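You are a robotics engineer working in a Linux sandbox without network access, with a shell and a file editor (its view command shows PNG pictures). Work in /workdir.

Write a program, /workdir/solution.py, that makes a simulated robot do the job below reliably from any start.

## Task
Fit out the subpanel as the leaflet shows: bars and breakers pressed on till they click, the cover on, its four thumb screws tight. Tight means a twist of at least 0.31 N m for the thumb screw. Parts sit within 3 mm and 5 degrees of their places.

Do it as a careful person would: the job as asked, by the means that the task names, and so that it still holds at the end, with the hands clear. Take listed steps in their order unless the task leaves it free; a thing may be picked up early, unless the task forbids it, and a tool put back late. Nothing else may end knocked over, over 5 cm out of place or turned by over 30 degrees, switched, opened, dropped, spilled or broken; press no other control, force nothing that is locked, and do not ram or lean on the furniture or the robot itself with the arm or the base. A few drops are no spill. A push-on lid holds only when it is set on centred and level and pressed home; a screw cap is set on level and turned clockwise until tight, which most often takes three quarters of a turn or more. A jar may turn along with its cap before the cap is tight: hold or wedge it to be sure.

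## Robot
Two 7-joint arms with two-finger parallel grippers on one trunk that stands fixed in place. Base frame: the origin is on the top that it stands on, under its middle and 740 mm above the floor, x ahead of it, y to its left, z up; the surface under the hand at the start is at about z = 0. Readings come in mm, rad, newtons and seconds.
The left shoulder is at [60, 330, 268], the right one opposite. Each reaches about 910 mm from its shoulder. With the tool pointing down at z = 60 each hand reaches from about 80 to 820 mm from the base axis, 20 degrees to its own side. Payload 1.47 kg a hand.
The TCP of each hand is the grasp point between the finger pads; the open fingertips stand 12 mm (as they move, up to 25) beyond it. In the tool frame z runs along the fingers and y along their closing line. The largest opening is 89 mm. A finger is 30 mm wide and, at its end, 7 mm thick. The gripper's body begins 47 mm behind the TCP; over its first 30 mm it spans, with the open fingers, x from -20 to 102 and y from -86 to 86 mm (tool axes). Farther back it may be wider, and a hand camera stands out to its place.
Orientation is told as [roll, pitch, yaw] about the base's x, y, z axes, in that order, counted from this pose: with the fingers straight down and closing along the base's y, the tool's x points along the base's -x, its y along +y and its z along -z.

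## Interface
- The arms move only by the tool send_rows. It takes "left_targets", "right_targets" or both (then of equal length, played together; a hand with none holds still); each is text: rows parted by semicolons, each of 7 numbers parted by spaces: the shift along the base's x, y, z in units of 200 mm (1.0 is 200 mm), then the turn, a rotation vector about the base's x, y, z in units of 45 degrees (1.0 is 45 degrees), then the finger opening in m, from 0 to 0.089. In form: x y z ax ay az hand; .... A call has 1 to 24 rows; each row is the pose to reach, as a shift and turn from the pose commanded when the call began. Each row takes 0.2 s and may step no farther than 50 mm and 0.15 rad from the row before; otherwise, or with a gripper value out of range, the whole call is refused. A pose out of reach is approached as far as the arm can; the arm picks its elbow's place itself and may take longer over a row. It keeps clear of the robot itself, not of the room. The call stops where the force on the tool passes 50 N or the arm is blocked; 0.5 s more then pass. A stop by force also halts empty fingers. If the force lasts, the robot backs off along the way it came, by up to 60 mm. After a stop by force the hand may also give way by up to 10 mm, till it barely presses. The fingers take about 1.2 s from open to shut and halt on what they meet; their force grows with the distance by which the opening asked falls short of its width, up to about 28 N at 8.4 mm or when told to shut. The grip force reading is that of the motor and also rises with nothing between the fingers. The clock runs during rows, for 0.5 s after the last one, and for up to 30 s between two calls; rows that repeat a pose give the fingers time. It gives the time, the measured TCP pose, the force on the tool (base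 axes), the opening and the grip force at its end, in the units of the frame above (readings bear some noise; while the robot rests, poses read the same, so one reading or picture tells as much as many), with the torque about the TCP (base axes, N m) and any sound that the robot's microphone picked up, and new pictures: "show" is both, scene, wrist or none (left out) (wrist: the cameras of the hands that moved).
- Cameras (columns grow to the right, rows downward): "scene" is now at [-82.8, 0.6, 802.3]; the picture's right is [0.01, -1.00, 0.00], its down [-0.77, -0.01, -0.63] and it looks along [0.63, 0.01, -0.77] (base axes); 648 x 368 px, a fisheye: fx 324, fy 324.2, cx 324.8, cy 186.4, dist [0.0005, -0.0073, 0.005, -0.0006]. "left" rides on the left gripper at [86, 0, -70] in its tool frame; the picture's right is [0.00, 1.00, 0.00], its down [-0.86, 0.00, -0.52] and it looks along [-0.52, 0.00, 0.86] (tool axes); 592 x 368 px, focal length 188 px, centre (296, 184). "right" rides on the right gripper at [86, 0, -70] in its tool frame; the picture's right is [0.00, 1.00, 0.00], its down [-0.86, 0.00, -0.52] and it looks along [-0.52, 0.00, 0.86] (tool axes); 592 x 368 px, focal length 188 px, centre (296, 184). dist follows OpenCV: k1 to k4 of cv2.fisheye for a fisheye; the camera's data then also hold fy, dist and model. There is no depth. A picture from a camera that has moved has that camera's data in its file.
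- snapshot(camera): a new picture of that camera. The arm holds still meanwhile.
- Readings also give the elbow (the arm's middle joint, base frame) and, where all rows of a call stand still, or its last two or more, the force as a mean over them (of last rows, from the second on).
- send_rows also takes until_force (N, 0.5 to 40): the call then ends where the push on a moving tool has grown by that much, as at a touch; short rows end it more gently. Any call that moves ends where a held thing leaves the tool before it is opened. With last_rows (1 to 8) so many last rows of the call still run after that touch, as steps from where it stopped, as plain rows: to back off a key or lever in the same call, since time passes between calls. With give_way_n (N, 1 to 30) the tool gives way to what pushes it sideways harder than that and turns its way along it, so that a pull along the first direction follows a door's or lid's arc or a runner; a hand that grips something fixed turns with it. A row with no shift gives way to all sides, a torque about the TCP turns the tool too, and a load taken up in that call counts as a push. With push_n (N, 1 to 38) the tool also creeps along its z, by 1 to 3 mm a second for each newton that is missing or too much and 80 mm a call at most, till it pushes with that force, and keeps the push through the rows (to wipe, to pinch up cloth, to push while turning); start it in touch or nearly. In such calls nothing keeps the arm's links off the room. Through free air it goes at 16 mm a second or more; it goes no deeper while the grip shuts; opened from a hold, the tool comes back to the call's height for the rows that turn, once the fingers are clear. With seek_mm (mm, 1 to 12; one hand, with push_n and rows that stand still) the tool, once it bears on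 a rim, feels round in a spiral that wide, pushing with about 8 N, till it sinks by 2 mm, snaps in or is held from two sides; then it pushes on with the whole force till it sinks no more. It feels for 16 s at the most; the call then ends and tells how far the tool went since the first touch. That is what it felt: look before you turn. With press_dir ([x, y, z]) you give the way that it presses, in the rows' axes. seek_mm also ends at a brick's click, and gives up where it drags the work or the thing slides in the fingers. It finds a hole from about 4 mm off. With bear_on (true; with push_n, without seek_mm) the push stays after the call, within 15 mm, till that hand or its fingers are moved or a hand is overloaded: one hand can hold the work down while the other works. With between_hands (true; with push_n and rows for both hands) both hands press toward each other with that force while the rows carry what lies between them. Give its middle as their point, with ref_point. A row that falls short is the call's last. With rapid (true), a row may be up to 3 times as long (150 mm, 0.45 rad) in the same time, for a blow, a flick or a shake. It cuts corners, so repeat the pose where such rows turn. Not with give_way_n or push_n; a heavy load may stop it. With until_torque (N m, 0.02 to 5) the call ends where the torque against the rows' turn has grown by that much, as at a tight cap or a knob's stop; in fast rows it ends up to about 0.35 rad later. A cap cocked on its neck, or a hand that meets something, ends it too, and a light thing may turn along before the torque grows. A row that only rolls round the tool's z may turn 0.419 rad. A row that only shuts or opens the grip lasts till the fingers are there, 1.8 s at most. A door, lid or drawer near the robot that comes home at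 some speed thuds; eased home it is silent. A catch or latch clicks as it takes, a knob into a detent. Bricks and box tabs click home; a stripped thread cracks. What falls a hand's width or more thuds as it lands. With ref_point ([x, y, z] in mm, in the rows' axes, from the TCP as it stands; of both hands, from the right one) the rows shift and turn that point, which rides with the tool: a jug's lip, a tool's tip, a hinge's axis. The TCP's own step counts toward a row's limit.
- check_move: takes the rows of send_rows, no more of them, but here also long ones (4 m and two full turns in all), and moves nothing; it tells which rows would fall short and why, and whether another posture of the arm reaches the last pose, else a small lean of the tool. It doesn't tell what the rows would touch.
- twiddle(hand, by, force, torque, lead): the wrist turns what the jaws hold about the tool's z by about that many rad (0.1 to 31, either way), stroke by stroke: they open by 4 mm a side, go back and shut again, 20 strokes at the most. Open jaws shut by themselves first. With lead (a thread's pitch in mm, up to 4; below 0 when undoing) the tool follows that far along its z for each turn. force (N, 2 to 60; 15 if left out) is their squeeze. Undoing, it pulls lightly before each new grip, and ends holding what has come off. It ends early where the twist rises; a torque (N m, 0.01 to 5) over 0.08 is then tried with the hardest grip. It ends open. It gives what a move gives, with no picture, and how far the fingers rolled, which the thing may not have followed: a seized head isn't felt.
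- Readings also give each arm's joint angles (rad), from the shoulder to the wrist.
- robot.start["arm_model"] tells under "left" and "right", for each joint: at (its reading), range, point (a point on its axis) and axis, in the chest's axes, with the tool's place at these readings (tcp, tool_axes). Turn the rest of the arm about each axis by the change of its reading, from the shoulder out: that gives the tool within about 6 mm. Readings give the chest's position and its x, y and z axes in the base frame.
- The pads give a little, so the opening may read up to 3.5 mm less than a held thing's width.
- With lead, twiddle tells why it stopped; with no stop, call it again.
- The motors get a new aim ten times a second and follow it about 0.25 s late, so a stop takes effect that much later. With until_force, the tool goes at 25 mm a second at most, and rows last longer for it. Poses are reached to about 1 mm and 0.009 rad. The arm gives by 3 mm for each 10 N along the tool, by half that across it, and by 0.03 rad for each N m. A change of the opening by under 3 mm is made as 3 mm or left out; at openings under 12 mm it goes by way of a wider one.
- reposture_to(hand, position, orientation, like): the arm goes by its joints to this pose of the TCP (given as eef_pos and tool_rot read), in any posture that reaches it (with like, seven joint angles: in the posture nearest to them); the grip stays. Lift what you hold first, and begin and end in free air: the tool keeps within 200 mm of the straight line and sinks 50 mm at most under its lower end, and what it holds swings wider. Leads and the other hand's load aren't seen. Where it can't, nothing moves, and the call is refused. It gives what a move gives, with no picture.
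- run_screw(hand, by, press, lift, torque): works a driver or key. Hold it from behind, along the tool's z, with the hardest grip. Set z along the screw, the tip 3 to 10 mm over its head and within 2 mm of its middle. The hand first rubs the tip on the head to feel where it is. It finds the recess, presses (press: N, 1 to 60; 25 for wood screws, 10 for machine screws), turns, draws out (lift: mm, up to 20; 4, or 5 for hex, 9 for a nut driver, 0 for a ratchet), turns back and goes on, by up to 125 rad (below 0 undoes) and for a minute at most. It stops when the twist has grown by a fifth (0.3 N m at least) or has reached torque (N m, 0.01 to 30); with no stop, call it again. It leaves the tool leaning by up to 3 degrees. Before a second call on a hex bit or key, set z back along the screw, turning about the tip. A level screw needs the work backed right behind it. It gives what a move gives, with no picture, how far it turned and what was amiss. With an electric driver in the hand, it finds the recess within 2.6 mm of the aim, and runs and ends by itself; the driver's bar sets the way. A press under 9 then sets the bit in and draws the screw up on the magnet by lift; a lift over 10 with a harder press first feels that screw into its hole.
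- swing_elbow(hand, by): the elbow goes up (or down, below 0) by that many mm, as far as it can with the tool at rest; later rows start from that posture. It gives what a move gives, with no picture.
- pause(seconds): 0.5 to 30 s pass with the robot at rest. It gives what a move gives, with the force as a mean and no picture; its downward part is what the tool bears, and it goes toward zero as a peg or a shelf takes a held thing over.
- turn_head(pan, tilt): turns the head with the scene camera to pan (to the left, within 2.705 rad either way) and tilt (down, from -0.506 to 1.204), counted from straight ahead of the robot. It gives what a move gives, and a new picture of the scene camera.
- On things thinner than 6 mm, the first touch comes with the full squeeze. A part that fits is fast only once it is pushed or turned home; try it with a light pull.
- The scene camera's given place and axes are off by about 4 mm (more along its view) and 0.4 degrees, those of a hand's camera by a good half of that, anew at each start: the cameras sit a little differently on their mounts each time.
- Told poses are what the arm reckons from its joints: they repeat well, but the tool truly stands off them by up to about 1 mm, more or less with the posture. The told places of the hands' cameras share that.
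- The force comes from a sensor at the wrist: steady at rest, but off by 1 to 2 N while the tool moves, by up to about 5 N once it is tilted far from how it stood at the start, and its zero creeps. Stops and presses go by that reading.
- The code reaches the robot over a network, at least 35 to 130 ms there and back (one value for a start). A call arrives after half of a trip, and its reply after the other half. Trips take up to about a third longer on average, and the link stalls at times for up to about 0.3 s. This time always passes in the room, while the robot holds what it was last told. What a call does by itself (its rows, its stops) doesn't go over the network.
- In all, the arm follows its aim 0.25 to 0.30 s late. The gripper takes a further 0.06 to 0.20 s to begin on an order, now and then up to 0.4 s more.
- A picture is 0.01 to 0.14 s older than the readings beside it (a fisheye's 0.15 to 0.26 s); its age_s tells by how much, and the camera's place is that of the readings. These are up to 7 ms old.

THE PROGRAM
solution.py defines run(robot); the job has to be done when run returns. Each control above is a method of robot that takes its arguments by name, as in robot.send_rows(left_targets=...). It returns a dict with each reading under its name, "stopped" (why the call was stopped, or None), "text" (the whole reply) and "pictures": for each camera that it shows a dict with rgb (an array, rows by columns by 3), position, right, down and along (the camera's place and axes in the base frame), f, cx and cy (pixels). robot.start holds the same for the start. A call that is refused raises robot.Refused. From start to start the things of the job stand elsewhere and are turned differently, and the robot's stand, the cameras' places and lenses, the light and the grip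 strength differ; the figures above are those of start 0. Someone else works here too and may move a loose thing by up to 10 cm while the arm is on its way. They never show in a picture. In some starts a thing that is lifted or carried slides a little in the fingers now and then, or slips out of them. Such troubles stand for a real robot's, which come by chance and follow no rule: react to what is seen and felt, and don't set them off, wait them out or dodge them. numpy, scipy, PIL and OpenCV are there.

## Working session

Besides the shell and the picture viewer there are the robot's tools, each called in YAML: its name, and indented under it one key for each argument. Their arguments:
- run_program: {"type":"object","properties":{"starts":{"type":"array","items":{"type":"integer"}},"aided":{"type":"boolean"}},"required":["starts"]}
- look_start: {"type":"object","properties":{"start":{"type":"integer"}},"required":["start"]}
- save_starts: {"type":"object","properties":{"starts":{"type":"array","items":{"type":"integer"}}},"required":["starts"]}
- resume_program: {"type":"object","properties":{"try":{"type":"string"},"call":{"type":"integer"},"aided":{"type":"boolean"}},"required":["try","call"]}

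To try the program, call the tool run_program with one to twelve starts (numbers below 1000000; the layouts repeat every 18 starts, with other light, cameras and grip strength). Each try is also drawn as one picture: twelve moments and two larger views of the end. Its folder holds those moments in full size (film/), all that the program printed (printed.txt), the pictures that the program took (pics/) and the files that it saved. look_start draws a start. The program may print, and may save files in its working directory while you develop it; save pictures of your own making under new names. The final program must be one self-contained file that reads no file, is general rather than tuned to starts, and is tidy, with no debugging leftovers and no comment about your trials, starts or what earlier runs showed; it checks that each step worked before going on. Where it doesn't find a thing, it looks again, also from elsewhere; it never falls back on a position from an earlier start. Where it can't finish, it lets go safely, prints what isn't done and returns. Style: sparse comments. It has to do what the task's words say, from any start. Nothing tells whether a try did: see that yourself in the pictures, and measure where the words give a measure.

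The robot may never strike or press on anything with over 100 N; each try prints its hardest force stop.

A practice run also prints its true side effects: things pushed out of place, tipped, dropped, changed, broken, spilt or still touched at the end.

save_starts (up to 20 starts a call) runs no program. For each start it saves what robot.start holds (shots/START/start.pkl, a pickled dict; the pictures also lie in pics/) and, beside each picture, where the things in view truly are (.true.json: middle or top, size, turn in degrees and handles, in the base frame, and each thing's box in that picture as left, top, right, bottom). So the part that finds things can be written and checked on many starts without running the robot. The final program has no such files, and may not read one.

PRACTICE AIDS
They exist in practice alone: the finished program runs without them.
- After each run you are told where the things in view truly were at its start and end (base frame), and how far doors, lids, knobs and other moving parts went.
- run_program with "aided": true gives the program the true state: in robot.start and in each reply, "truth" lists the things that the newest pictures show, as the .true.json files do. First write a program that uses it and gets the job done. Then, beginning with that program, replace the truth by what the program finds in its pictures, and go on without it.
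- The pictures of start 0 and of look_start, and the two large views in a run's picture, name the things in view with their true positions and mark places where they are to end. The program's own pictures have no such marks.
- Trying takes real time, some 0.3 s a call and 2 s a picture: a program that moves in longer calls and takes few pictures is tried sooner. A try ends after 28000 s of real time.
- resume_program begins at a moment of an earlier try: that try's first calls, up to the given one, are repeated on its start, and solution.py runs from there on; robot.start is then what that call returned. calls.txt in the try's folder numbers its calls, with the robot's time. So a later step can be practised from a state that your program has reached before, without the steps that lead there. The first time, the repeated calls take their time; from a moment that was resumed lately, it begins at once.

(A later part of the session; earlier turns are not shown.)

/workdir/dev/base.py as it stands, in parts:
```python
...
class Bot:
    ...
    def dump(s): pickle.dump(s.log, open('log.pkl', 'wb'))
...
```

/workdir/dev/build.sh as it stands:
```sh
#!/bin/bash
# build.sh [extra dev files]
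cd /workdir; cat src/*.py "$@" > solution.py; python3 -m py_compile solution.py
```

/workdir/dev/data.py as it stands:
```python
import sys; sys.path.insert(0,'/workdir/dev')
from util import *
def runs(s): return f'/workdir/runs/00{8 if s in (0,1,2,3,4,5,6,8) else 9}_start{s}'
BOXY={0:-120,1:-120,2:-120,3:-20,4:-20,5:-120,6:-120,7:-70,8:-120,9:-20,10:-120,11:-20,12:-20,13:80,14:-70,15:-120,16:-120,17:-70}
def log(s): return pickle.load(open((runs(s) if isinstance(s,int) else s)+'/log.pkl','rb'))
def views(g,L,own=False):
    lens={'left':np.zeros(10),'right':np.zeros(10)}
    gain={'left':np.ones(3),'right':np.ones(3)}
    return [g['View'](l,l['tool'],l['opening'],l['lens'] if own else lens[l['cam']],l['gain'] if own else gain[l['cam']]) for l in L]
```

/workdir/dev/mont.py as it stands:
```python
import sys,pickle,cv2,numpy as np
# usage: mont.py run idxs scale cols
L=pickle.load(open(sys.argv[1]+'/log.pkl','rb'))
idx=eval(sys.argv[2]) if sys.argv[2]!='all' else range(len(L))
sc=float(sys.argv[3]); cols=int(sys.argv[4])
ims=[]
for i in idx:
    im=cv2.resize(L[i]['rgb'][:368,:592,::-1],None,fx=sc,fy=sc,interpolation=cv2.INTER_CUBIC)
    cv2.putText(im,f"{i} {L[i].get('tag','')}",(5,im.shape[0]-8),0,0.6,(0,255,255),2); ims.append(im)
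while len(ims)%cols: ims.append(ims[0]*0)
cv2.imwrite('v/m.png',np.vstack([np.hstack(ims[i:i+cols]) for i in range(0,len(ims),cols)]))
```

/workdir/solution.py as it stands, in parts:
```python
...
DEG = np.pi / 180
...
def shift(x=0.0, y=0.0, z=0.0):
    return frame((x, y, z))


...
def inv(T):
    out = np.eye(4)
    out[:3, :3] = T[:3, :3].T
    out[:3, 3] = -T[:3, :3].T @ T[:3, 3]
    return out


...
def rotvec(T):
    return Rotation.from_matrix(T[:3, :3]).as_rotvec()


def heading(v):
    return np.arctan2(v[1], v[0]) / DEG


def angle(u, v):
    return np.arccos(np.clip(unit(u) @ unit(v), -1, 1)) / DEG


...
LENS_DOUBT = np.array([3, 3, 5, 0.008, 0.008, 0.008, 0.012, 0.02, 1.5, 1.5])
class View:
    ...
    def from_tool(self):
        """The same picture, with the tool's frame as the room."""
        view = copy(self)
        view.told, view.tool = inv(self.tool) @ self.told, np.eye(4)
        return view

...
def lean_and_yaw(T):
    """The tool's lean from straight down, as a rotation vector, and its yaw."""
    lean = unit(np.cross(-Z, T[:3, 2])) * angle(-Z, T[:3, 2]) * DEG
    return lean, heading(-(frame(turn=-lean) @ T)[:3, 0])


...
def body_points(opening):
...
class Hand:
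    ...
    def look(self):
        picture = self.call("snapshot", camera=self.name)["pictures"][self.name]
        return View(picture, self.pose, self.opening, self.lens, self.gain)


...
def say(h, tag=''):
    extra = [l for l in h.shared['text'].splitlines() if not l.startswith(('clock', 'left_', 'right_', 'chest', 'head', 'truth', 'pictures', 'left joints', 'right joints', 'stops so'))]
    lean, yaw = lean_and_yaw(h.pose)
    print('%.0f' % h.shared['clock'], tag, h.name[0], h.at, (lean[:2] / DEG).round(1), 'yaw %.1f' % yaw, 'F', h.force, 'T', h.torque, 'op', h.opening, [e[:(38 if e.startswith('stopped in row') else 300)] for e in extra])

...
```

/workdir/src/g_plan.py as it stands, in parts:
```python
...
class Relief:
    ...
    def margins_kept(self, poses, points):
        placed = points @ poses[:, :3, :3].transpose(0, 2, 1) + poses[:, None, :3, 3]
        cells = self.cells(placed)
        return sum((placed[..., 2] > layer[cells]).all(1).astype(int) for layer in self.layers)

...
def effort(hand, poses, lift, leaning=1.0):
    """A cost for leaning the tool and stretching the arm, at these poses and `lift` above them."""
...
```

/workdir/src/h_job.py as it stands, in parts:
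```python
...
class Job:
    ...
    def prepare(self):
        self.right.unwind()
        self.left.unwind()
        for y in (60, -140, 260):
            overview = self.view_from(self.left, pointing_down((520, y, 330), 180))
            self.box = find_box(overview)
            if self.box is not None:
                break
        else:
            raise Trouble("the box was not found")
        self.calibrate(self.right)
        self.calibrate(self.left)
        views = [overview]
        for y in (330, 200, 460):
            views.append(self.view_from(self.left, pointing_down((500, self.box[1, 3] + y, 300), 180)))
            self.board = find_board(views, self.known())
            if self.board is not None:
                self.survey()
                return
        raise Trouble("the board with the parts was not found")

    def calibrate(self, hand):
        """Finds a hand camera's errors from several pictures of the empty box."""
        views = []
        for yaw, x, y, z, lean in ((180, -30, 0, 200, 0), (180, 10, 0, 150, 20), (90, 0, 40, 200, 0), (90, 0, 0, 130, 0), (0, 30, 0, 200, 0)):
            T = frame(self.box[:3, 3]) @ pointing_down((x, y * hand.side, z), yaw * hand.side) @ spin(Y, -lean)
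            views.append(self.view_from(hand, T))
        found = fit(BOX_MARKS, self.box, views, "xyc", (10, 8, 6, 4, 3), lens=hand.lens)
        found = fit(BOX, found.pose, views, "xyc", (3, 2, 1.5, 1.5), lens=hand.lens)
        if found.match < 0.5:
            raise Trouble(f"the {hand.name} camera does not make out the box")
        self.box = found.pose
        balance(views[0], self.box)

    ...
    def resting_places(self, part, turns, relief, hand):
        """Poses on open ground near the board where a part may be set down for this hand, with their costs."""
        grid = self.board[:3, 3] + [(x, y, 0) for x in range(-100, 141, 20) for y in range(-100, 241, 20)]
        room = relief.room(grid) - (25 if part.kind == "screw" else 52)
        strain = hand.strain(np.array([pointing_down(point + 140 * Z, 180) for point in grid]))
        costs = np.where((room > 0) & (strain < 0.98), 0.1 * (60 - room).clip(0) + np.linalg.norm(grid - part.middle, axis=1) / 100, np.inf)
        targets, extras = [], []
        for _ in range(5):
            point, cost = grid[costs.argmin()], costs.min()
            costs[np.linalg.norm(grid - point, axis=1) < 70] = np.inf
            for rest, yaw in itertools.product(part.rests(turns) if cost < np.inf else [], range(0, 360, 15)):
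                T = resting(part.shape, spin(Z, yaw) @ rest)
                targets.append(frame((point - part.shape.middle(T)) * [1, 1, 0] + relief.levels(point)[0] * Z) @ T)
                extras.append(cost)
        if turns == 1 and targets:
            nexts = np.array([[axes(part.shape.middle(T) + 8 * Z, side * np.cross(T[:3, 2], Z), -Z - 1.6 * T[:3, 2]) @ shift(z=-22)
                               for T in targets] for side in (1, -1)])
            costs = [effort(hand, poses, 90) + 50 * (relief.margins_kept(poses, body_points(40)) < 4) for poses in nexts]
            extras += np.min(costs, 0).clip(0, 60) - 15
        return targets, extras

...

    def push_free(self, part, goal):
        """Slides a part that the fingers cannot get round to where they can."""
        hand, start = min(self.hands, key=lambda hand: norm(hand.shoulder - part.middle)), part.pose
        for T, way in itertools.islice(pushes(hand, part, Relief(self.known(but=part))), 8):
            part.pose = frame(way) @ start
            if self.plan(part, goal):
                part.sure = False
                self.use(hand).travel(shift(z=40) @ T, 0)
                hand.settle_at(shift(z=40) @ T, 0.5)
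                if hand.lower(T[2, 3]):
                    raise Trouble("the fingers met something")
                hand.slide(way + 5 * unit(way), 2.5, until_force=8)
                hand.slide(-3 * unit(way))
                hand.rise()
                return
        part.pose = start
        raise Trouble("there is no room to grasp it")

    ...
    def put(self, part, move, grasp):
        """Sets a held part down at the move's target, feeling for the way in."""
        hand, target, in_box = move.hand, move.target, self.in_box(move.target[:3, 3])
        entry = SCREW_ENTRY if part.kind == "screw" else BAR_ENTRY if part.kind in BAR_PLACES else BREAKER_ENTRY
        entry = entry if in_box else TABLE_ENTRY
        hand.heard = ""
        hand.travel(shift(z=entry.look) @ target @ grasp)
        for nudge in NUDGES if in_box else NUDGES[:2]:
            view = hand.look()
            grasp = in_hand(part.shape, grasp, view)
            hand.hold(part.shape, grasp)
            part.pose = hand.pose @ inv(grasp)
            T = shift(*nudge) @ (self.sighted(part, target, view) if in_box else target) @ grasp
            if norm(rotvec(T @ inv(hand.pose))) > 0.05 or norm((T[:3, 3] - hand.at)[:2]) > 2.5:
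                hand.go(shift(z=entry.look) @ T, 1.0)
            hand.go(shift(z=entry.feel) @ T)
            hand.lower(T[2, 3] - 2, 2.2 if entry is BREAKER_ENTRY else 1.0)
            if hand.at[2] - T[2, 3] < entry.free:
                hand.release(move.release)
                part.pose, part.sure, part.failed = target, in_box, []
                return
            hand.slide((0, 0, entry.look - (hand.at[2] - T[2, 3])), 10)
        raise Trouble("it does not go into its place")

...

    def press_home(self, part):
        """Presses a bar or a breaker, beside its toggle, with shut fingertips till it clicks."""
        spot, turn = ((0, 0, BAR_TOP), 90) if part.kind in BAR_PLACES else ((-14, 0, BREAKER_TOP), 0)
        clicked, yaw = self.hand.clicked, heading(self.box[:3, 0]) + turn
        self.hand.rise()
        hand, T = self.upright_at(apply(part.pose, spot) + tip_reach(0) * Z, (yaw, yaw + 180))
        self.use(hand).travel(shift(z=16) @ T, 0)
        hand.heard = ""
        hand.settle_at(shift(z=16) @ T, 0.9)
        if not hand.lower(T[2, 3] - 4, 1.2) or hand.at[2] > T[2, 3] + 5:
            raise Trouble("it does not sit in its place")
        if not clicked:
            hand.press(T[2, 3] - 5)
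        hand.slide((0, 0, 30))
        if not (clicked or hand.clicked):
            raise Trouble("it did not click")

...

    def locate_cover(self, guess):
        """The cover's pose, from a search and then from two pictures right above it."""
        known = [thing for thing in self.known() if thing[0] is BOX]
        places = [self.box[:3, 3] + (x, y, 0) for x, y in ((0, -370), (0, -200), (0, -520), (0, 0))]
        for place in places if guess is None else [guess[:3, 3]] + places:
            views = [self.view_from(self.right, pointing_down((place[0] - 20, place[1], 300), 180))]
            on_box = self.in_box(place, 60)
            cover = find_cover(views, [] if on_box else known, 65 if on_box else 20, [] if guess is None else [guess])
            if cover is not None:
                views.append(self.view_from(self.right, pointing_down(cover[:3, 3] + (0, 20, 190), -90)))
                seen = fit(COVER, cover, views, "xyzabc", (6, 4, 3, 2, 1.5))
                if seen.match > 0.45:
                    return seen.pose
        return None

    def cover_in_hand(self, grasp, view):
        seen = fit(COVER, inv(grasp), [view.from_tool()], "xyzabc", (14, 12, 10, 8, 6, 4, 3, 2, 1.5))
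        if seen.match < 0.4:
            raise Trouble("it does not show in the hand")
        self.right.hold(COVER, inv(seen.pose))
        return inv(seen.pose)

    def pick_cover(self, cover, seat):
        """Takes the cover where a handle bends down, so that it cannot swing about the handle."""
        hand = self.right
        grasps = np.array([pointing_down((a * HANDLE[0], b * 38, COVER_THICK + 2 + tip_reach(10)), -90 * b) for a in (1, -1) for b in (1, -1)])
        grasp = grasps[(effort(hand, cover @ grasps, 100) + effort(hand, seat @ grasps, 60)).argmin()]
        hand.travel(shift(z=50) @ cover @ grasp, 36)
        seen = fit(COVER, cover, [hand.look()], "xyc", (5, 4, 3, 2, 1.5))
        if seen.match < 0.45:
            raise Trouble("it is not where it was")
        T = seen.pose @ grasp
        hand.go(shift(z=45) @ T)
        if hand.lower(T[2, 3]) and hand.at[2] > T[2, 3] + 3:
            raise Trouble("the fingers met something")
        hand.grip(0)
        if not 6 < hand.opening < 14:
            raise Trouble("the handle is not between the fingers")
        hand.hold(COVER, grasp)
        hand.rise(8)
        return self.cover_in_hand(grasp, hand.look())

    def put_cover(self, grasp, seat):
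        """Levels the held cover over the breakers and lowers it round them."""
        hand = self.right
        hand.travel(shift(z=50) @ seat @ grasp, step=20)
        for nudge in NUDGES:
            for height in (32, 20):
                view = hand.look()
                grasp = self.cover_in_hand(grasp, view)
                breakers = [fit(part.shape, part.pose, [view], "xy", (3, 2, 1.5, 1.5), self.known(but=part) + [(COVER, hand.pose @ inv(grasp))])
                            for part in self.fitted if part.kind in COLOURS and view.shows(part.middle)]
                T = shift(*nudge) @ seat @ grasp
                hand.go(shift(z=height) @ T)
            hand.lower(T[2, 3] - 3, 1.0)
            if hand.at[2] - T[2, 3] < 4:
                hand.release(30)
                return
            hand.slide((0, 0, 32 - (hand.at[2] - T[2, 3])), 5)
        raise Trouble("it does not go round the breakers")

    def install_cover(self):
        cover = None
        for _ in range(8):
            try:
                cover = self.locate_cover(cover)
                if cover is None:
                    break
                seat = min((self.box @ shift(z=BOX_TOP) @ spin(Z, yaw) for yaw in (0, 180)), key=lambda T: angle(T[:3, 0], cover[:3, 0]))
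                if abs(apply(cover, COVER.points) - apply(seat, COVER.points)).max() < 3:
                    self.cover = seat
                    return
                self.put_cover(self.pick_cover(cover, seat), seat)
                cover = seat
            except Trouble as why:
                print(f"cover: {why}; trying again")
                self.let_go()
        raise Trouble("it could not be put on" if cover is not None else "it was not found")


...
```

```bash
cd /workdir && python3 - <<'E'
import re
p='src/h_job.py'; s=open(p).read()
a=s.index("                breakers = [fit(part.shape"); b=s.index("                T = shift(*nudge) @ seat @ grasp")
s=s[:a]+s[b:]
s=s.replace("""                view = hand.look()
                grasp = self.cover_in_hand(grasp, view)
""","""                grasp = self.cover_in_hand(grasp, hand.look())
""")
s=s.replace("""            costs = [effort(hand, poses, 90) + 50 * (relief.margins_kept(poses, body_points(40)) < 4) for poses in nexts]
            extras += np.min(costs, 0).clip(0, 60) - 15""","""            later = [effort(hand, poses, 90) + 50 * (relief.margins_kept(poses, body_points(40)) < 4) for poses in nexts]
            extras += np.min(later, 0).clip(0, 60) - 15""")
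open(p,'w').write(s)
E
cat > dev/dbg.py <<'E'


import pickle as _pk, time as _time, sys as _sys, traceback as _tb
np.set_printoptions(precision=1, suppress=True, linewidth=200)
_LOG, _S, _N, _JOB, _STATES = [], {}, [0], [], []
_F = open('trace.txt', 'w')
def _t(*a):
    print('%4.0f #%d' % (_S.get('clock', 0), _N[0]), *a, file=_F, flush=True)
def _who(skip=2):
    names, f = [], _sys._getframe(skip)
    while f and len(names) < 5:
        n = f.f_code.co_name
        if not n.startswith(('_', '<')) and n not in ('call', 'rows', 'run', 'install'): names.append(n)
        f = f.f_back
    return '<'.join(names[:4])
def _p(T):
    return '%s tilt %.0f yaw %.1f' % (T[:3, 3], angle(T[:3, 2], Z), heading(T[:3, 0]))
_call0 = Hand.call
def _call(self, control, **a):
    _N[0] += 1
    try: r = _call0(self, control, **a)
    except Trouble as e:
        _N[0] -= 1; _t('  REFUSED', control, e); raise
    _S.update(self.shared)
    if control != 'snapshot':
        lean, yaw = lean_and_yaw(self.pose)
        extra = [l[:200] for l in r['text'].splitlines() if not l.startswith(('clock', 'left_', 'right_', 'chest', 'head', 'truth', 'pictures', 'left joints', 'right joints', 'stops so'))]
        extra = [e.replace('the force on the tool changed by as much as was asked', 'TOUCH')[:(60 if 'TOUCH' in e or 'as much as' in e else 200)] for e in extra]
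        _t('    .', self.name[0], _who(), self.at, 'ln', (lean[:2] / DEG).round(), 'yaw %.0f' % yaw, 'F', self.force, 'op', self.opening, *extra)
    return r
Hand.call = _call
_look0 = Hand.look
def _look(self):
    v = _look0(self)
    picture = self.shared['pictures'][self.name]
    _LOG.append(dict(picture, tool=self.pose, opening=self.opening, cam=self.name, lens=self.lens.copy(), gain=self.gain.copy(), tag=_who(), truth=self.shared.get('truth'), clock=self.shared['clock'], call=_N[0]))
    _t('   look', len(_LOG) - 1, self.name[0], _who())
    return v
Hand.look = _look
def _wrap(owner, name, before=None, after=None):
    f0 = owner[name] if isinstance(owner, dict) else getattr(owner, name)
    def _f(*a, **k):
        if before: before(*a, **k)
        c = _time.process_time()
        r = f0(*a, **k)
        if after: after(r, _time.process_time() - c, *a, **k)
        return r
    owner.__setitem__(name, _f) if isinstance(owner, dict) else setattr(owner, name, _f)
def _state(job):
    return dict(call=_N[0], box=job.box, board=job.board, cover=job.cover, hand=job.hand.name, lens=[h.lens.copy() for h in job.hands], gain=[h.gain.copy() for h in job.hands],
                loose=[(p.kind, p.pose, p.sure, list(p.failed)) for p in job.loose], fitted=[(p.kind, p.pose) for p in job.fitted])
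def _plan(m, c, job, part, goal):
    _STATES.append(dict(_state(job), what='plan', part=job.loose.index(part), goal=goal))
    if not m: return _t('PLAN none', part.kind, _p(part.pose), 'cpu %.1f' % c)
    a, b = part.pose @ m.grasp, m.target @ m.grasp
    _t('PLAN', part.kind, _p(part.pose), '->', _p(m.target), m.hand.name, 'cost %.0f w %s op %s rel %s' % (m.cost, m.width, m.opening, m.release), 'g', m.grasp[:3, 3], 'leans %.0f %.0f' % (angle(a[:3, 2], -Z), angle(b[:3, 2], -Z)), 'cpu %.1f' % c)
_wrap(Job, 'plan', after=_plan)
_wrap(Job, 'install', before=lambda job, kind, place: (_JOB.append(job), _STATES.append(dict(_state(job), what='install ' + kind)), _t('INSTALL', kind, place[:3, 3])))
_wrap(Job, 'install_cover', before=lambda job: (_STATES.append(dict(_state(job), what='cover')), _t('INSTALL cover')))
_wrap(Job, 'survey', after=lambda r, c, job: (_t('SURVEY cpu %.0f board' % c, _p(job.board)), [_t('   ', p.kind, _p(p.pose)) for p in job.loose]))
_wrap(Job, 'calibrate', after=lambda r, c, job, h: _t('CAL', h.name, _p(job.box), (h.lens / LENS_DOUBT)))
_wrap(Job, 'inspect', after=lambda r, c, job, kind, point, guess=None: _t('INSPECT', kind, point, '->', r and _p(r.pose), 'cpu %.0f' % c))
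_wrap(Job, 'hunt', before=lambda job, kind: _t('HUNT', kind))
_wrap(Job, 'push_free', before=lambda job, part, goal: _t('PUSH', part.kind))
_wrap(Job, 'let_go', before=lambda job: _t('LET GO'))
_wrap(Job, 'locate_cover', after=lambda r, c, job, g: _t('COVER', r is not None and _p(r)))
_fit0 = fit
def fit(shape, start, views, *a, **k):
    r = _fit0(shape, start, views, *a, **k)
    n = _sys._getframe(1).f_code.co_name
    if n in ('sighted', 'tighten', 'cover_in_hand', 'pick_cover', 'locate_cover', 'calibrate', 'press_home', 'put_cover', 'check'):
        _t('  fit', n, 'd', (r.pose - start)[:3, 3], 'turn', rotvec(r.pose @ inv(start)) / DEG, 'm %.2f' % r.match)
    return r
_best0 = best_fit
def best_fit(shape, guesses, *a, **k):
    r = _best0(shape, guesses, *a, **k)
    if _sys._getframe(1).f_code.co_name == 'pick':
        _t('  fit pick d', (r.pose - guesses[0])[:3, 3], 'turn', rotvec(r.pose @ inv(guesses[0])) / DEG, 'm %.2f' % r.match)
    return r
_wrap(globals(), 'in_hand', after=lambda r, c, shape, grasp, view: _t('  in_hand d', (inv(r) - inv(grasp))[:3, 3], 'turn', rotvec(inv(r) @ grasp) / DEG, 'm %.2f' % _fit0(shape, inv(r), [view.from_tool()], '', (1.5,)).match))
_print0 = print
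def print(*a, **k):
    if 'file' in k: return _print0(*a, **k)
    _t('PRINT', *a)
    if not str(a[0]).startswith('done'): _print0('%.0f' % _S.get('clock', 0), *a)
_run0 = run
def run(robot):
    try: _run0(robot)
    except Exception:
        _t(_tb.format_exc()); _print0(_tb.format_exc()[-900:])
    finally:
        _t('END'); _print0('end', _S.get('clock'), 'calls', _N[0], 'pics', len(_LOG), 'cpu %.0f' % _time.process_time())
        for l in _LOG: l['rgb'] = cv2.imencode('.png', l['rgb'])[1]
        _pk.dump(_LOG, open('log.pkl', 'wb')); _pk.dump(_STATES, open('states.pkl', 'wb'))
E
cat >> dev/util.py <<'E'
def getlog(run):
    L=pickle.load(open(run+'/log.pkl','rb'))
    for l in L:
        if l['rgb'].ndim<3: l['rgb']=cv2.imdecode(l['rgb'],1)
    return L
E
sed -i "s#^L=pickle.load.*#sys.path.insert(0,'dev'); from util import getlog; L=getlog(sys.argv[1])#" dev/mont.py
sed -i "s#^def log(s).*#def log(s): return getlog(runs(s) if isinstance(s,int) else s)#" dev/data.py
dev/build.sh dev/dbg.py && wc -l solution.py; df -h . | tail -1; du -sh runs; ls v | head -30
```

```text
1826 solution.py
/dev/vda        252G  2.0G   80G   3% /
550M	runs
a.txt
all_left0.png
all_left1.png
all_right0.png
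all_right1.png
all_scene0.png
all_scene1.png
b.txt
cal.pkl
m.png
m1.png
parts.pkl
```

run_program:
  starts: [6,8,13,0,3,7]
  aided: true

```text
start 6: the program ran to its end; ended at 2102 s after 1307 calls; force stops 0; side effects: none; picture: runs/012_start6/film.png
truly, at the start (base frame, mm): dead front cover middle [442.0, -540.0, 33.0], turned 93.0 degrees; double breaker middle [371.0, 288.0, 51.0], turned 99.0 degrees; plug-on breaker middle [517.0, 113.0, 51.0], turned 99.0 degrees; plug-on breaker middle [482.0, 326.0, 51.0], turned 99.0 degrees; plug-on breaker middle [404.0, 95.0, 51.0], turned 99.0 degrees; plug-on breaker middle [508.0, 167.0, 51.0], turned 99.0 degrees; plug-on breaker middle [393.0, 157.0, 51.0], turned 99.0 degrees; plug-on breaker middle [490.0, 273.0, 51.0], turned 99.0 degrees; plug-on breaker middle [499.0, 220.0, 51.0], turned 99.0 degrees; plug-on breaker middle [383.0, 219.0, 51.0], turned 99.0 degrees; neutral bar middle [624.0, 305.0, 24.0], turned 99.0 degrees; ground bar middle [645.0, 179.0, 24.0], turned 99.0 degrees; thumb screw middle [598.0, 145.0, 21.0], turned 99.0 degrees; thumb screw middle [588.0, 204.0, 21.0], turned 99.0 degrees; thumb screw middle [578.0, 263.0, 21.0], turned 99.0 degrees; thumb screw middle [568.0, 323.0, 21.0], turned 99.0 degrees
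truly, at the end (base frame, mm): dead front cover middle [495.0, -123.0, 74.0], turned 91.0 degrees; double breaker middle [496.0, -224.0, 47.0], turned 91.0 degrees; plug-on breaker middle [494.0, -135.0, 47.0], turned 91.0 degrees; plug-on breaker middle [495.0, -160.0, 47.0], turned 92.0 degrees; plug-on breaker middle [495.0, -186.0, 47.0], turned 91.0 degrees; plug-on breaker middle [494.0, -110.0, 47.0], turned 91.0 degrees; plug-on breaker middle [493.0, -84.0, 47.0], turned 91.0 degrees; plug-on breaker middle [491.0, -8.0, 47.0], turned 92.0 degrees; plug-on breaker middle [492.0, -33.0, 47.0], turned 91.0 degrees; plug-on breaker middle [492.0, -59.0, 47.0], turned 91.0 degrees; thumb screw middle [485.0, 232.0, 30.0], turned 169.0 degrees; thumb screw middle [588.0, 204.0, 21.0], turned 99.0 degrees; thumb screw middle [578.0, 263.0, 21.0], turned 99.0 degrees; thumb screw middle [568.0, 323.0, 21.0], turned 99.0 degrees; cover rest middle [445.0, -441.0, 10.0], turned 90.0 degrees; breaker board middle [494.0, 219.0, 9.0], turned 99.0 degrees
342 green: it slipped out of the fingers; trying again
459 red: it slipped out of the fingers; trying again
794 cover: it does not show in the hand; trying again
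968 screw: it does not turn down tight; trying again
1238 screw: it does not go into its place; trying again
1361 screw: it does not go into its place; trying again
1394 screw: the fingers met something; trying again
1420 screw: the fingers met something; trying again
1443 screw: the right hand does not get to [481. 214. 132.]; trying again
1469 screw: the right hand does not get to [481. 214. 132.]; trying again
1579 screw: it does not go into its place; trying again
1714 screw: it does not go into its place; trying again
1837 screw: it does not go into its place; trying again
1960 screw: it does not go into its place; trying again
2083 screw: it does not go into its place; trying again
2095 thumb screw 1: it could not be fitted
2095 not done: thumb screw 1, thumb screw 2, thumb screw 3, thumb screw 4
end 2101.7 calls 1307 pics 179 cpu 85

start 8: the program ran to its end; ended at 1045 s after 601 calls; force stops 0; side effects: none; picture: runs/012_start8/film.png
truly, at the start (base frame, mm): dead front cover middle [440.0, -460.0, 38.0], turned 7.0 degrees; double breaker middle [365.0, 290.0, 51.0], turned 90.0 degrees; plug-on breaker middle [481.0, 94.0, 51.0], turned 90.0 degrees; plug-on breaker middle [480.0, 310.0, 51.0], turned 90.0 degrees; plug-on breaker middle [366.0, 94.0, 51.0], turned 90.0 degrees; plug-on breaker middle [481.0, 148.0, 51.0], turned 90.0 degrees; plug-on breaker middle [366.0, 157.0, 51.0], turned 90.0 degrees; plug-on breaker middle [481.0, 256.0, 51.0], turned 90.0 degrees; plug-on breaker middle [481.0, 202.0, 51.0], turned 90.0 degrees; plug-on breaker middle [366.0, 220.0, 51.0], turned 90.0 degrees; neutral bar middle [617.0, 266.0, 24.0], turned 90.0 degrees; ground bar middle [618.0, 138.0, 24.0], turned 90.0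 degrees; thumb screw middle [566.0, 112.0, 21.0], turned 90.0 degrees; thumb screw middle [566.0, 172.0, 21.0], turned 90.0 degrees; thumb screw middle [566.0, 232.0, 21.0], turned 90.0 degrees; thumb screw middle [565.0, 292.0, 21.0], turned 90.0 degrees
truly, at the end (base frame, mm): dead front cover middle [440.0, -460.0, 38.0], turned 7.0 degrees; double breaker middle [498.0, -222.0, 47.0], turned 90.0 degrees; plug-on breaker middle [498.0, -183.0, 47.0], turned 90.0 degrees; plug-on breaker middle [498.0, -158.0, 47.0], turned 90.0 degrees; plug-on breaker middle [498.0, -133.0, 47.0], turned 90.0 degrees; plug-on breaker middle [498.0, -107.0, 48.0], turned 90.0 degrees; plug-on breaker middle [498.0, -82.0, 47.0], turned 90.0 degrees; plug-on breaker middle [498.0, -56.0, 47.0], turned 90.0 degrees; plug-on breaker middle [498.0, -31.0, 47.0], turned 90.0 degrees; plug-on breaker middle [478.0, 30.0, 59.0], turned 90.0 degrees; neutral bar middle [426.0, -75.0, 36.0], turned -90.0 degrees; ground bar middle [572.0, -165.0, 36.0], turned 90.0 degrees; thumb screw middle [566.0, 112.0, 21.0], turned 90.0 degrees; thumb screw middle [566.0, 172.0, 21.0], turned 90.0 degrees; thumb screw middle [566.0, 232.0, 21.0], turned 90.0 degrees; thumb screw middle [565.0, 292.0, 21.0], turned 90.0 degrees
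246 white: it does not sit in its place; trying again
260 white: it does not sit in its place; trying again
290 white: it does not sit in its place; trying again
303 white: it does not sit in its place; trying again
316 white: it does not sit in its place; trying again
342 white: it does not sit in its place; trying again
382 white: it slipped out of the fingers; trying again
573 red: it does not sit in its place; trying again
586 red: it does not sit in its place; trying again
806 blue: it does not go into its place; trying again
841 blue: it slipped out of the fingers; trying again
1042 blue breaker in slot 10: it was not found
1042 not done: blue breaker in slot 10, cover, thumb screw 1, thumb screw 2, thumb screw 3, thumb screw 4
end 1044.7 calls 601 pics 101 cpu 138

start 13: the program ran to its end; ended at 906 s after 551 calls; force stops 0; side effects: none; picture: runs/012_start13/film.png
truly, at the start (base frame, mm): dead front cover middle [534.0, -291.0, 38.0], turned 42.0 degrees; double breaker middle [375.0, 486.0, 51.0], turned 100.0 degrees; plug-on breaker middle [523.0, 313.0, 51.0], turned 100.0 degrees; plug-on breaker middle [485.0, 526.0, 51.0], turned 100.0 degrees; plug-on breaker middle [410.0, 293.0, 51.0], turned 100.0 degrees; plug-on breaker middle [513.0, 366.0, 51.0], turned 100.0 degrees; plug-on breaker middle [399.0, 355.0, 51.0], turned 100.0 degrees; plug-on breaker middle [494.0, 472.0, 51.0], turned 100.0 degrees; plug-on breaker middle [504.0, 419.0, 51.0], turned 100.0 degrees; plug-on breaker middle [388.0, 417.0, 51.0], turned 100.0 degrees; neutral bar middle [622.0, 491.0, 24.0], turned -97.0 degrees; ground bar middle [665.0, 319.0, 24.0], turned 99.0 degrees; thumb screw middle [603.0, 346.0, 21.0], turned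 100.0 degrees; thumb screw middle [593.0, 405.0, 21.0], turned 100.0 degrees; thumb screw middle [582.0, 464.0, 21.0], turned 100.0 degrees; thumb screw middle [572.0, 523.0, 21.0], turned 100.0 degrees
truly, at the end (base frame, mm): dead front cover middle [517.0, -305.0, 38.0], turned 33.0 degrees; double breaker middle [498.0, -22.0, 47.0], turned 90.0 degrees; plug-on breaker middle [498.0, 67.0, 47.0], turned 90.0 degrees; plug-on breaker middle [498.0, 42.0, 47.0], turned 90.0 degrees; plug-on breaker middle [498.0, 16.0, 47.0], turned 90.0 degrees; plug-on breaker middle [498.0, 93.0, 47.0], turned 90.0 degrees; plug-on breaker middle [498.0, 118.0, 47.0], turned 90.0 degrees; plug-on breaker middle [498.0, 194.0, 47.0], turned 90.0 degrees; plug-on breaker middle [498.0, 169.0, 47.0], turned 90.0 degrees; plug-on breaker middle [498.0, 143.0, 47.0], turned 90.0 degrees; neutral bar middle [426.0, 125.0, 36.0], turned -90.0 degrees; ground bar middle [572.0, 35.0, 36.0], turned 90.0 degrees; thumb screw middle [603.0, 346.0, 21.0], turned 100.0 degrees; thumb screw middle [593.0, 405.0, 21.0], turned 100.0 degrees; thumb screw middle [582.0, 464.0, 21.0], turned 100.0 degrees; thumb screw middle [572.0, 523.0, 21.0], turned 100.0 degrees
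659 cover: it does not show in the hand; trying again
694 cover: it does not show in the hand; trying again
727 cover: it does not show in the hand; trying again
761 cover: it does not show in the hand; trying again
794 cover: it does not show in the hand; trying again
829 cover: it does not show in the hand; trying again
860 cover: it does not show in the hand; trying again
893 cover: it does not show in the hand; trying again
903 cover: it could not be put on
903 not done: cover, thumb screw 1, thumb screw 2, thumb screw 3, thumb screw 4
end 905.8 calls 551 pics 81 cpu 31

start 0: the program ran to its end; ended at 2757 s after 1899 calls; force stops 0; side effects: sub panel was pushed out of place; picture: runs/012_start0/film.png
truly, at the start (base frame, mm): dead front cover middle [501.0, -486.0, 38.0], turned -6.0 degrees; double breaker middle [401.0, 296.0, 51.0], turned 90.0 degrees; plug-on breaker middle [517.0, 101.0, 51.0], turned 90.0 degrees; plug-on breaker middle [516.0, 317.0, 51.0], turned 90.0 degrees; plug-on breaker middle [402.0, 100.0, 51.0], turned 90.0 degrees; plug-on breaker middle [516.0, 155.0, 51.0], turned 90.0 degrees; plug-on breaker middle [401.0, 163.0, 51.0], turned 90.0 degrees; plug-on breaker middle [516.0, 263.0, 51.0], turned 90.0 degrees; plug-on breaker middle [516.0, 209.0, 51.0], turned 90.0 degrees; plug-on breaker middle [401.0, 226.0, 51.0], turned 90.0 degrees; neutral bar middle [678.0, 320.0, 23.0], turned 43.0 degrees; ground bar middle [653.0, 145.0, 24.0], turned 90.0 degrees; thumb screw middle [602.0, 119.0, 21.0], turned 90.0 degrees; thumb screw middle [668.0, 63.0, 14.0], turned -50.0 degrees; thumb screw middle [601.0, 239.0, 21.0], turned 90.0 degrees; thumb screw middle [687.0, 238.0, 9.0], turned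 52.0 degrees
truly, at the end (base frame, mm): dead front cover middle [504.0, -173.0, 74.0], turned -85.0 degrees; double breaker middle [513.0, -276.0, 47.0], turned 95.0 degrees; plug-on breaker middle [510.0, -238.0, 47.0], turned 95.0 degrees; plug-on breaker middle [507.0, -213.0, 47.0], turned 95.0 degrees; plug-on breaker middle [505.0, -187.0, 47.0], turned 95.0 degrees; plug-on breaker middle [503.0, -162.0, 48.0], turned 95.0 degrees; plug-on breaker middle [500.0, -136.0, 47.0], turned 95.0 degrees; plug-on breaker middle [493.0, -60.0, 48.0], turned 95.0 degrees; plug-on breaker middle [496.0, -86.0, 48.0], turned 95.0 degrees; plug-on breaker middle [498.0, -111.0, 47.0], turned 95.0 degrees; thumb screw middle [319.0, -276.0, 12.0], turned 4.0 degrees; cover rest middle [494.0, -453.0, 10.0], turned 86.0 degrees; breaker board middle [511.0, 209.0, 9.0], turned 90.0 degrees; subpanel box middle [504.0, -174.0, 28.0], turned 95.0 degrees
103 silver: it slipped out of the fingers; trying again
357 green: it slipped out of the fingers; trying again
630 blue: it slipped out of the fingers; trying again
838 cover: it does not show in the hand; trying again
871 cover: it does not show in the hand; trying again
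908 cover: it does not show in the hand; trying again
945 cover: it does not show in the hand; trying again
1371 screw: it does not go into its place; trying again
1485 screw: it does not go into its place; trying again
1524 screw: it slipped out of the fingers; trying again
1625 screw: it does not go into its place; trying again
1727 screw: it does not go into its place; trying again
1822 screw: it does not go into its place; trying again
1925 screw: it does not go into its place; trying again
2017 screw: it does not go into its place; trying again
2120 screw: it does not go into its place; trying again
2220 screw: it does not go into its place; trying again
2314 screw: it does not go into its place; trying again
2419 screw: it does not go into its place; trying again
2516 screw: it does not go into its place; trying again
2616 screw: it does not go into its place; trying again
2754 screw: it slipped out of the fingers; trying again
2754 thumb screw 2: it could not be fitted
2754 not done: thumb screw 2, thumb screw 3, thumb screw 4
end 2756.9 calls 1899 pics 260 cpu 84

start 3: the program ran to its end; ended at 1106 s after 665 calls; force stops 0; side effects: none; picture: runs/012_start3/film.png
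truly, at the start (base frame, mm): dead front cover middle [483.0, -446.0, 38.0], turned 32.0 degrees; double breaker middle [406.0, 381.0, 51.0], turned 92.0 degrees; plug-on breaker middle [528.0, 189.0, 51.0], turned 92.0 degrees; plug-on breaker middle [521.0, 405.0, 51.0], turned 92.0 degrees; plug-on breaker middle [413.0, 185.0, 51.0], turned 92.0 degrees; plug-on breaker middle [526.0, 243.0, 51.0], turned 92.0 degrees; plug-on breaker middle [411.0, 248.0, 51.0], turned 92.0 degrees; plug-on breaker middle [522.0, 351.0, 51.0], turned 92.0 degrees; plug-on breaker middle [524.0, 297.0, 51.0], turned 92.0 degrees; plug-on breaker middle [409.0, 311.0, 51.0], turned 92.0 degrees; neutral bar middle [676.0, 424.0, 24.0], turned -105.0 degrees; ground bar middle [673.0, 198.0, 24.0], turned 127.0 degrees; thumb screw middle [612.0, 210.0, 21.0], turned 92.0 degrees; thumb screw middle [610.0, 270.0, 21.0], turned 92.0 degrees; thumb screw middle [608.0, 330.0, 21.0], turned 92.0 degrees; thumb screw middle [595.0, 447.0, 14.0], turned 113.0 degrees
truly, at the end (base frame, mm): dead front cover middle [498.0, -20.0, 82.0], turned 90.0 degrees; double breaker middle [498.0, -119.0, 47.0], turned 90.0 degrees; plug-on breaker middle [498.0, -80.0, 47.0], turned 90.0 degrees; plug-on breaker middle [498.0, -55.0, 47.0], turned 90.0 degrees; plug-on breaker middle [498.0, -30.0, 47.0], turned 90.0 degrees; plug-on breaker middle [497.0, -4.0, 47.0], turned 90.0 degrees; plug-on breaker middle [497.0, 21.0, 47.0], turned 90.0 degrees; plug-on breaker middle [497.0, 98.0, 48.0], turned 90.0 degrees; plug-on breaker middle [497.0, 72.0, 47.0], turned 90.0 degrees; plug-on breaker middle [497.0, 47.0, 47.0], turned 90.0 degrees; neutral bar middle [425.0, 28.0, 36.0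], turned -90.0 degrees; thumb screw middle [612.0, 210.0, 21.0], turned 92.0 degrees; thumb screw middle [610.0, 270.0, 21.0], turned 92.0 degrees; thumb screw middle [609.0, 330.0, 21.0], turned 92.0 degrees; thumb screw middle [595.0, 447.0, 14.0], turned 113.0 degrees; cover rest middle [483.0, -362.0, 10.0], turned 88.0 degrees
108 silver: it slipped out of the fingers; trying again
491 red: it does not sit in its place; trying again
712 blue: it does not sit in its place; trying again
825 cover: it does not show in the hand; trying again
860 cover: it does not show in the hand; trying again
894 cover: it does not show in the hand; trying again
932 cover: it slipped out of the fingers; trying again
965 cover: it does not show in the hand; trying again
1003 cover: it does not show in the hand; trying again
1042 cover: it does not show in the hand; trying again
1095 cover: it does not show in the hand; trying again
1101 cover: it could not be put on
1101 not done: cover, thumb screw 1, thumb screw 2, thumb screw 3, thumb screw 4
end 1105.6 calls 665 pics 96 cpu 36

start 7: the program ran to its end; ended at 1735 s after 870 calls; force stops 0; side effects: none; picture: runs/012_start7/film.png
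truly, at the start (base frame, mm): dead front cover middle [385.0, -485.0, 38.0], turned -154.0 degrees; double breaker middle [362.0, 344.0, 51.0], turned 99.0 degrees; plug-on breaker middle [505.0, 168.0, 51.0], turned 99.0 degrees; plug-on breaker middle [472.0, 381.0, 51.0], turned 99.0 degrees; plug-on breaker middle [392.0, 150.0, 51.0], turned 99.0 degrees; plug-on breaker middle [497.0, 221.0, 51.0], turned 99.0 degrees; plug-on breaker middle [382.0, 212.0, 51.0], turned 99.0 degrees; plug-on breaker middle [481.0, 328.0, 51.0], turned 99.0 degrees; plug-on breaker middle [489.0, 274.0, 51.0], turned 99.0 degrees; plug-on breaker middle [372.0, 274.0, 51.0], turned 99.0 degrees; neutral bar middle [636.0, 339.0, 24.0], turned -97.0 degrees; ground bar middle [634.0, 232.0, 24.0], turned 99.0 degrees; thumb screw middle [689.0, 119.0, 14.0], turned 166.0 degrees; thumb screw middle [577.0, 258.0, 21.0], turned 99.0 degrees; thumb screw middle [568.0, 317.0, 21.0], turned 99.0 degrees; thumb screw middle [559.0, 376.0, 21.0], turned 99.0 degrees
truly, at the end (base frame, mm): dead front cover middle [496.0, -71.0, 74.0], turned -90.0 degrees; double breaker middle [497.0, -172.0, 47.0], turned 91.0 degrees; plug-on breaker middle [497.0, -134.0, 48.0], turned 90.0 degrees; plug-on breaker middle [496.0, -109.0, 47.0], turned 91.0 degrees; plug-on breaker middle [496.0, -83.0, 47.0], turned 91.0 degrees; plug-on breaker middle [496.0, -58.0, 47.0], turned 91.0 degrees; plug-on breaker middle [495.0, -32.0, 47.0], turned 91.0 degrees; plug-on breaker middle [495.0, -7.0, 47.0], turned 91.0 degrees; plug-on breaker middle [495.0, 18.0, 47.0], turned 91.0 degrees; plug-on breaker middle [495.0, 43.0, 48.0], turned 91.0 degrees; thumb screw middle [414.0, -219.0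, 62.0], turned -86.0 degrees; thumb screw middle [411.0, 77.0, 62.0], turned -139.0 degrees; thumb screw middle [577.0, 78.0, 62.0], turned -91.0 degrees; cover rest middle [420.0, -407.0, 10.0], turned 99.0 degrees; breaker board middle [506.0, 274.0, 9.0], turned 101.0 degrees
683 blue: it does not go into its place; trying again
end 1735.4 calls 870 pics 121 cpu 53
```

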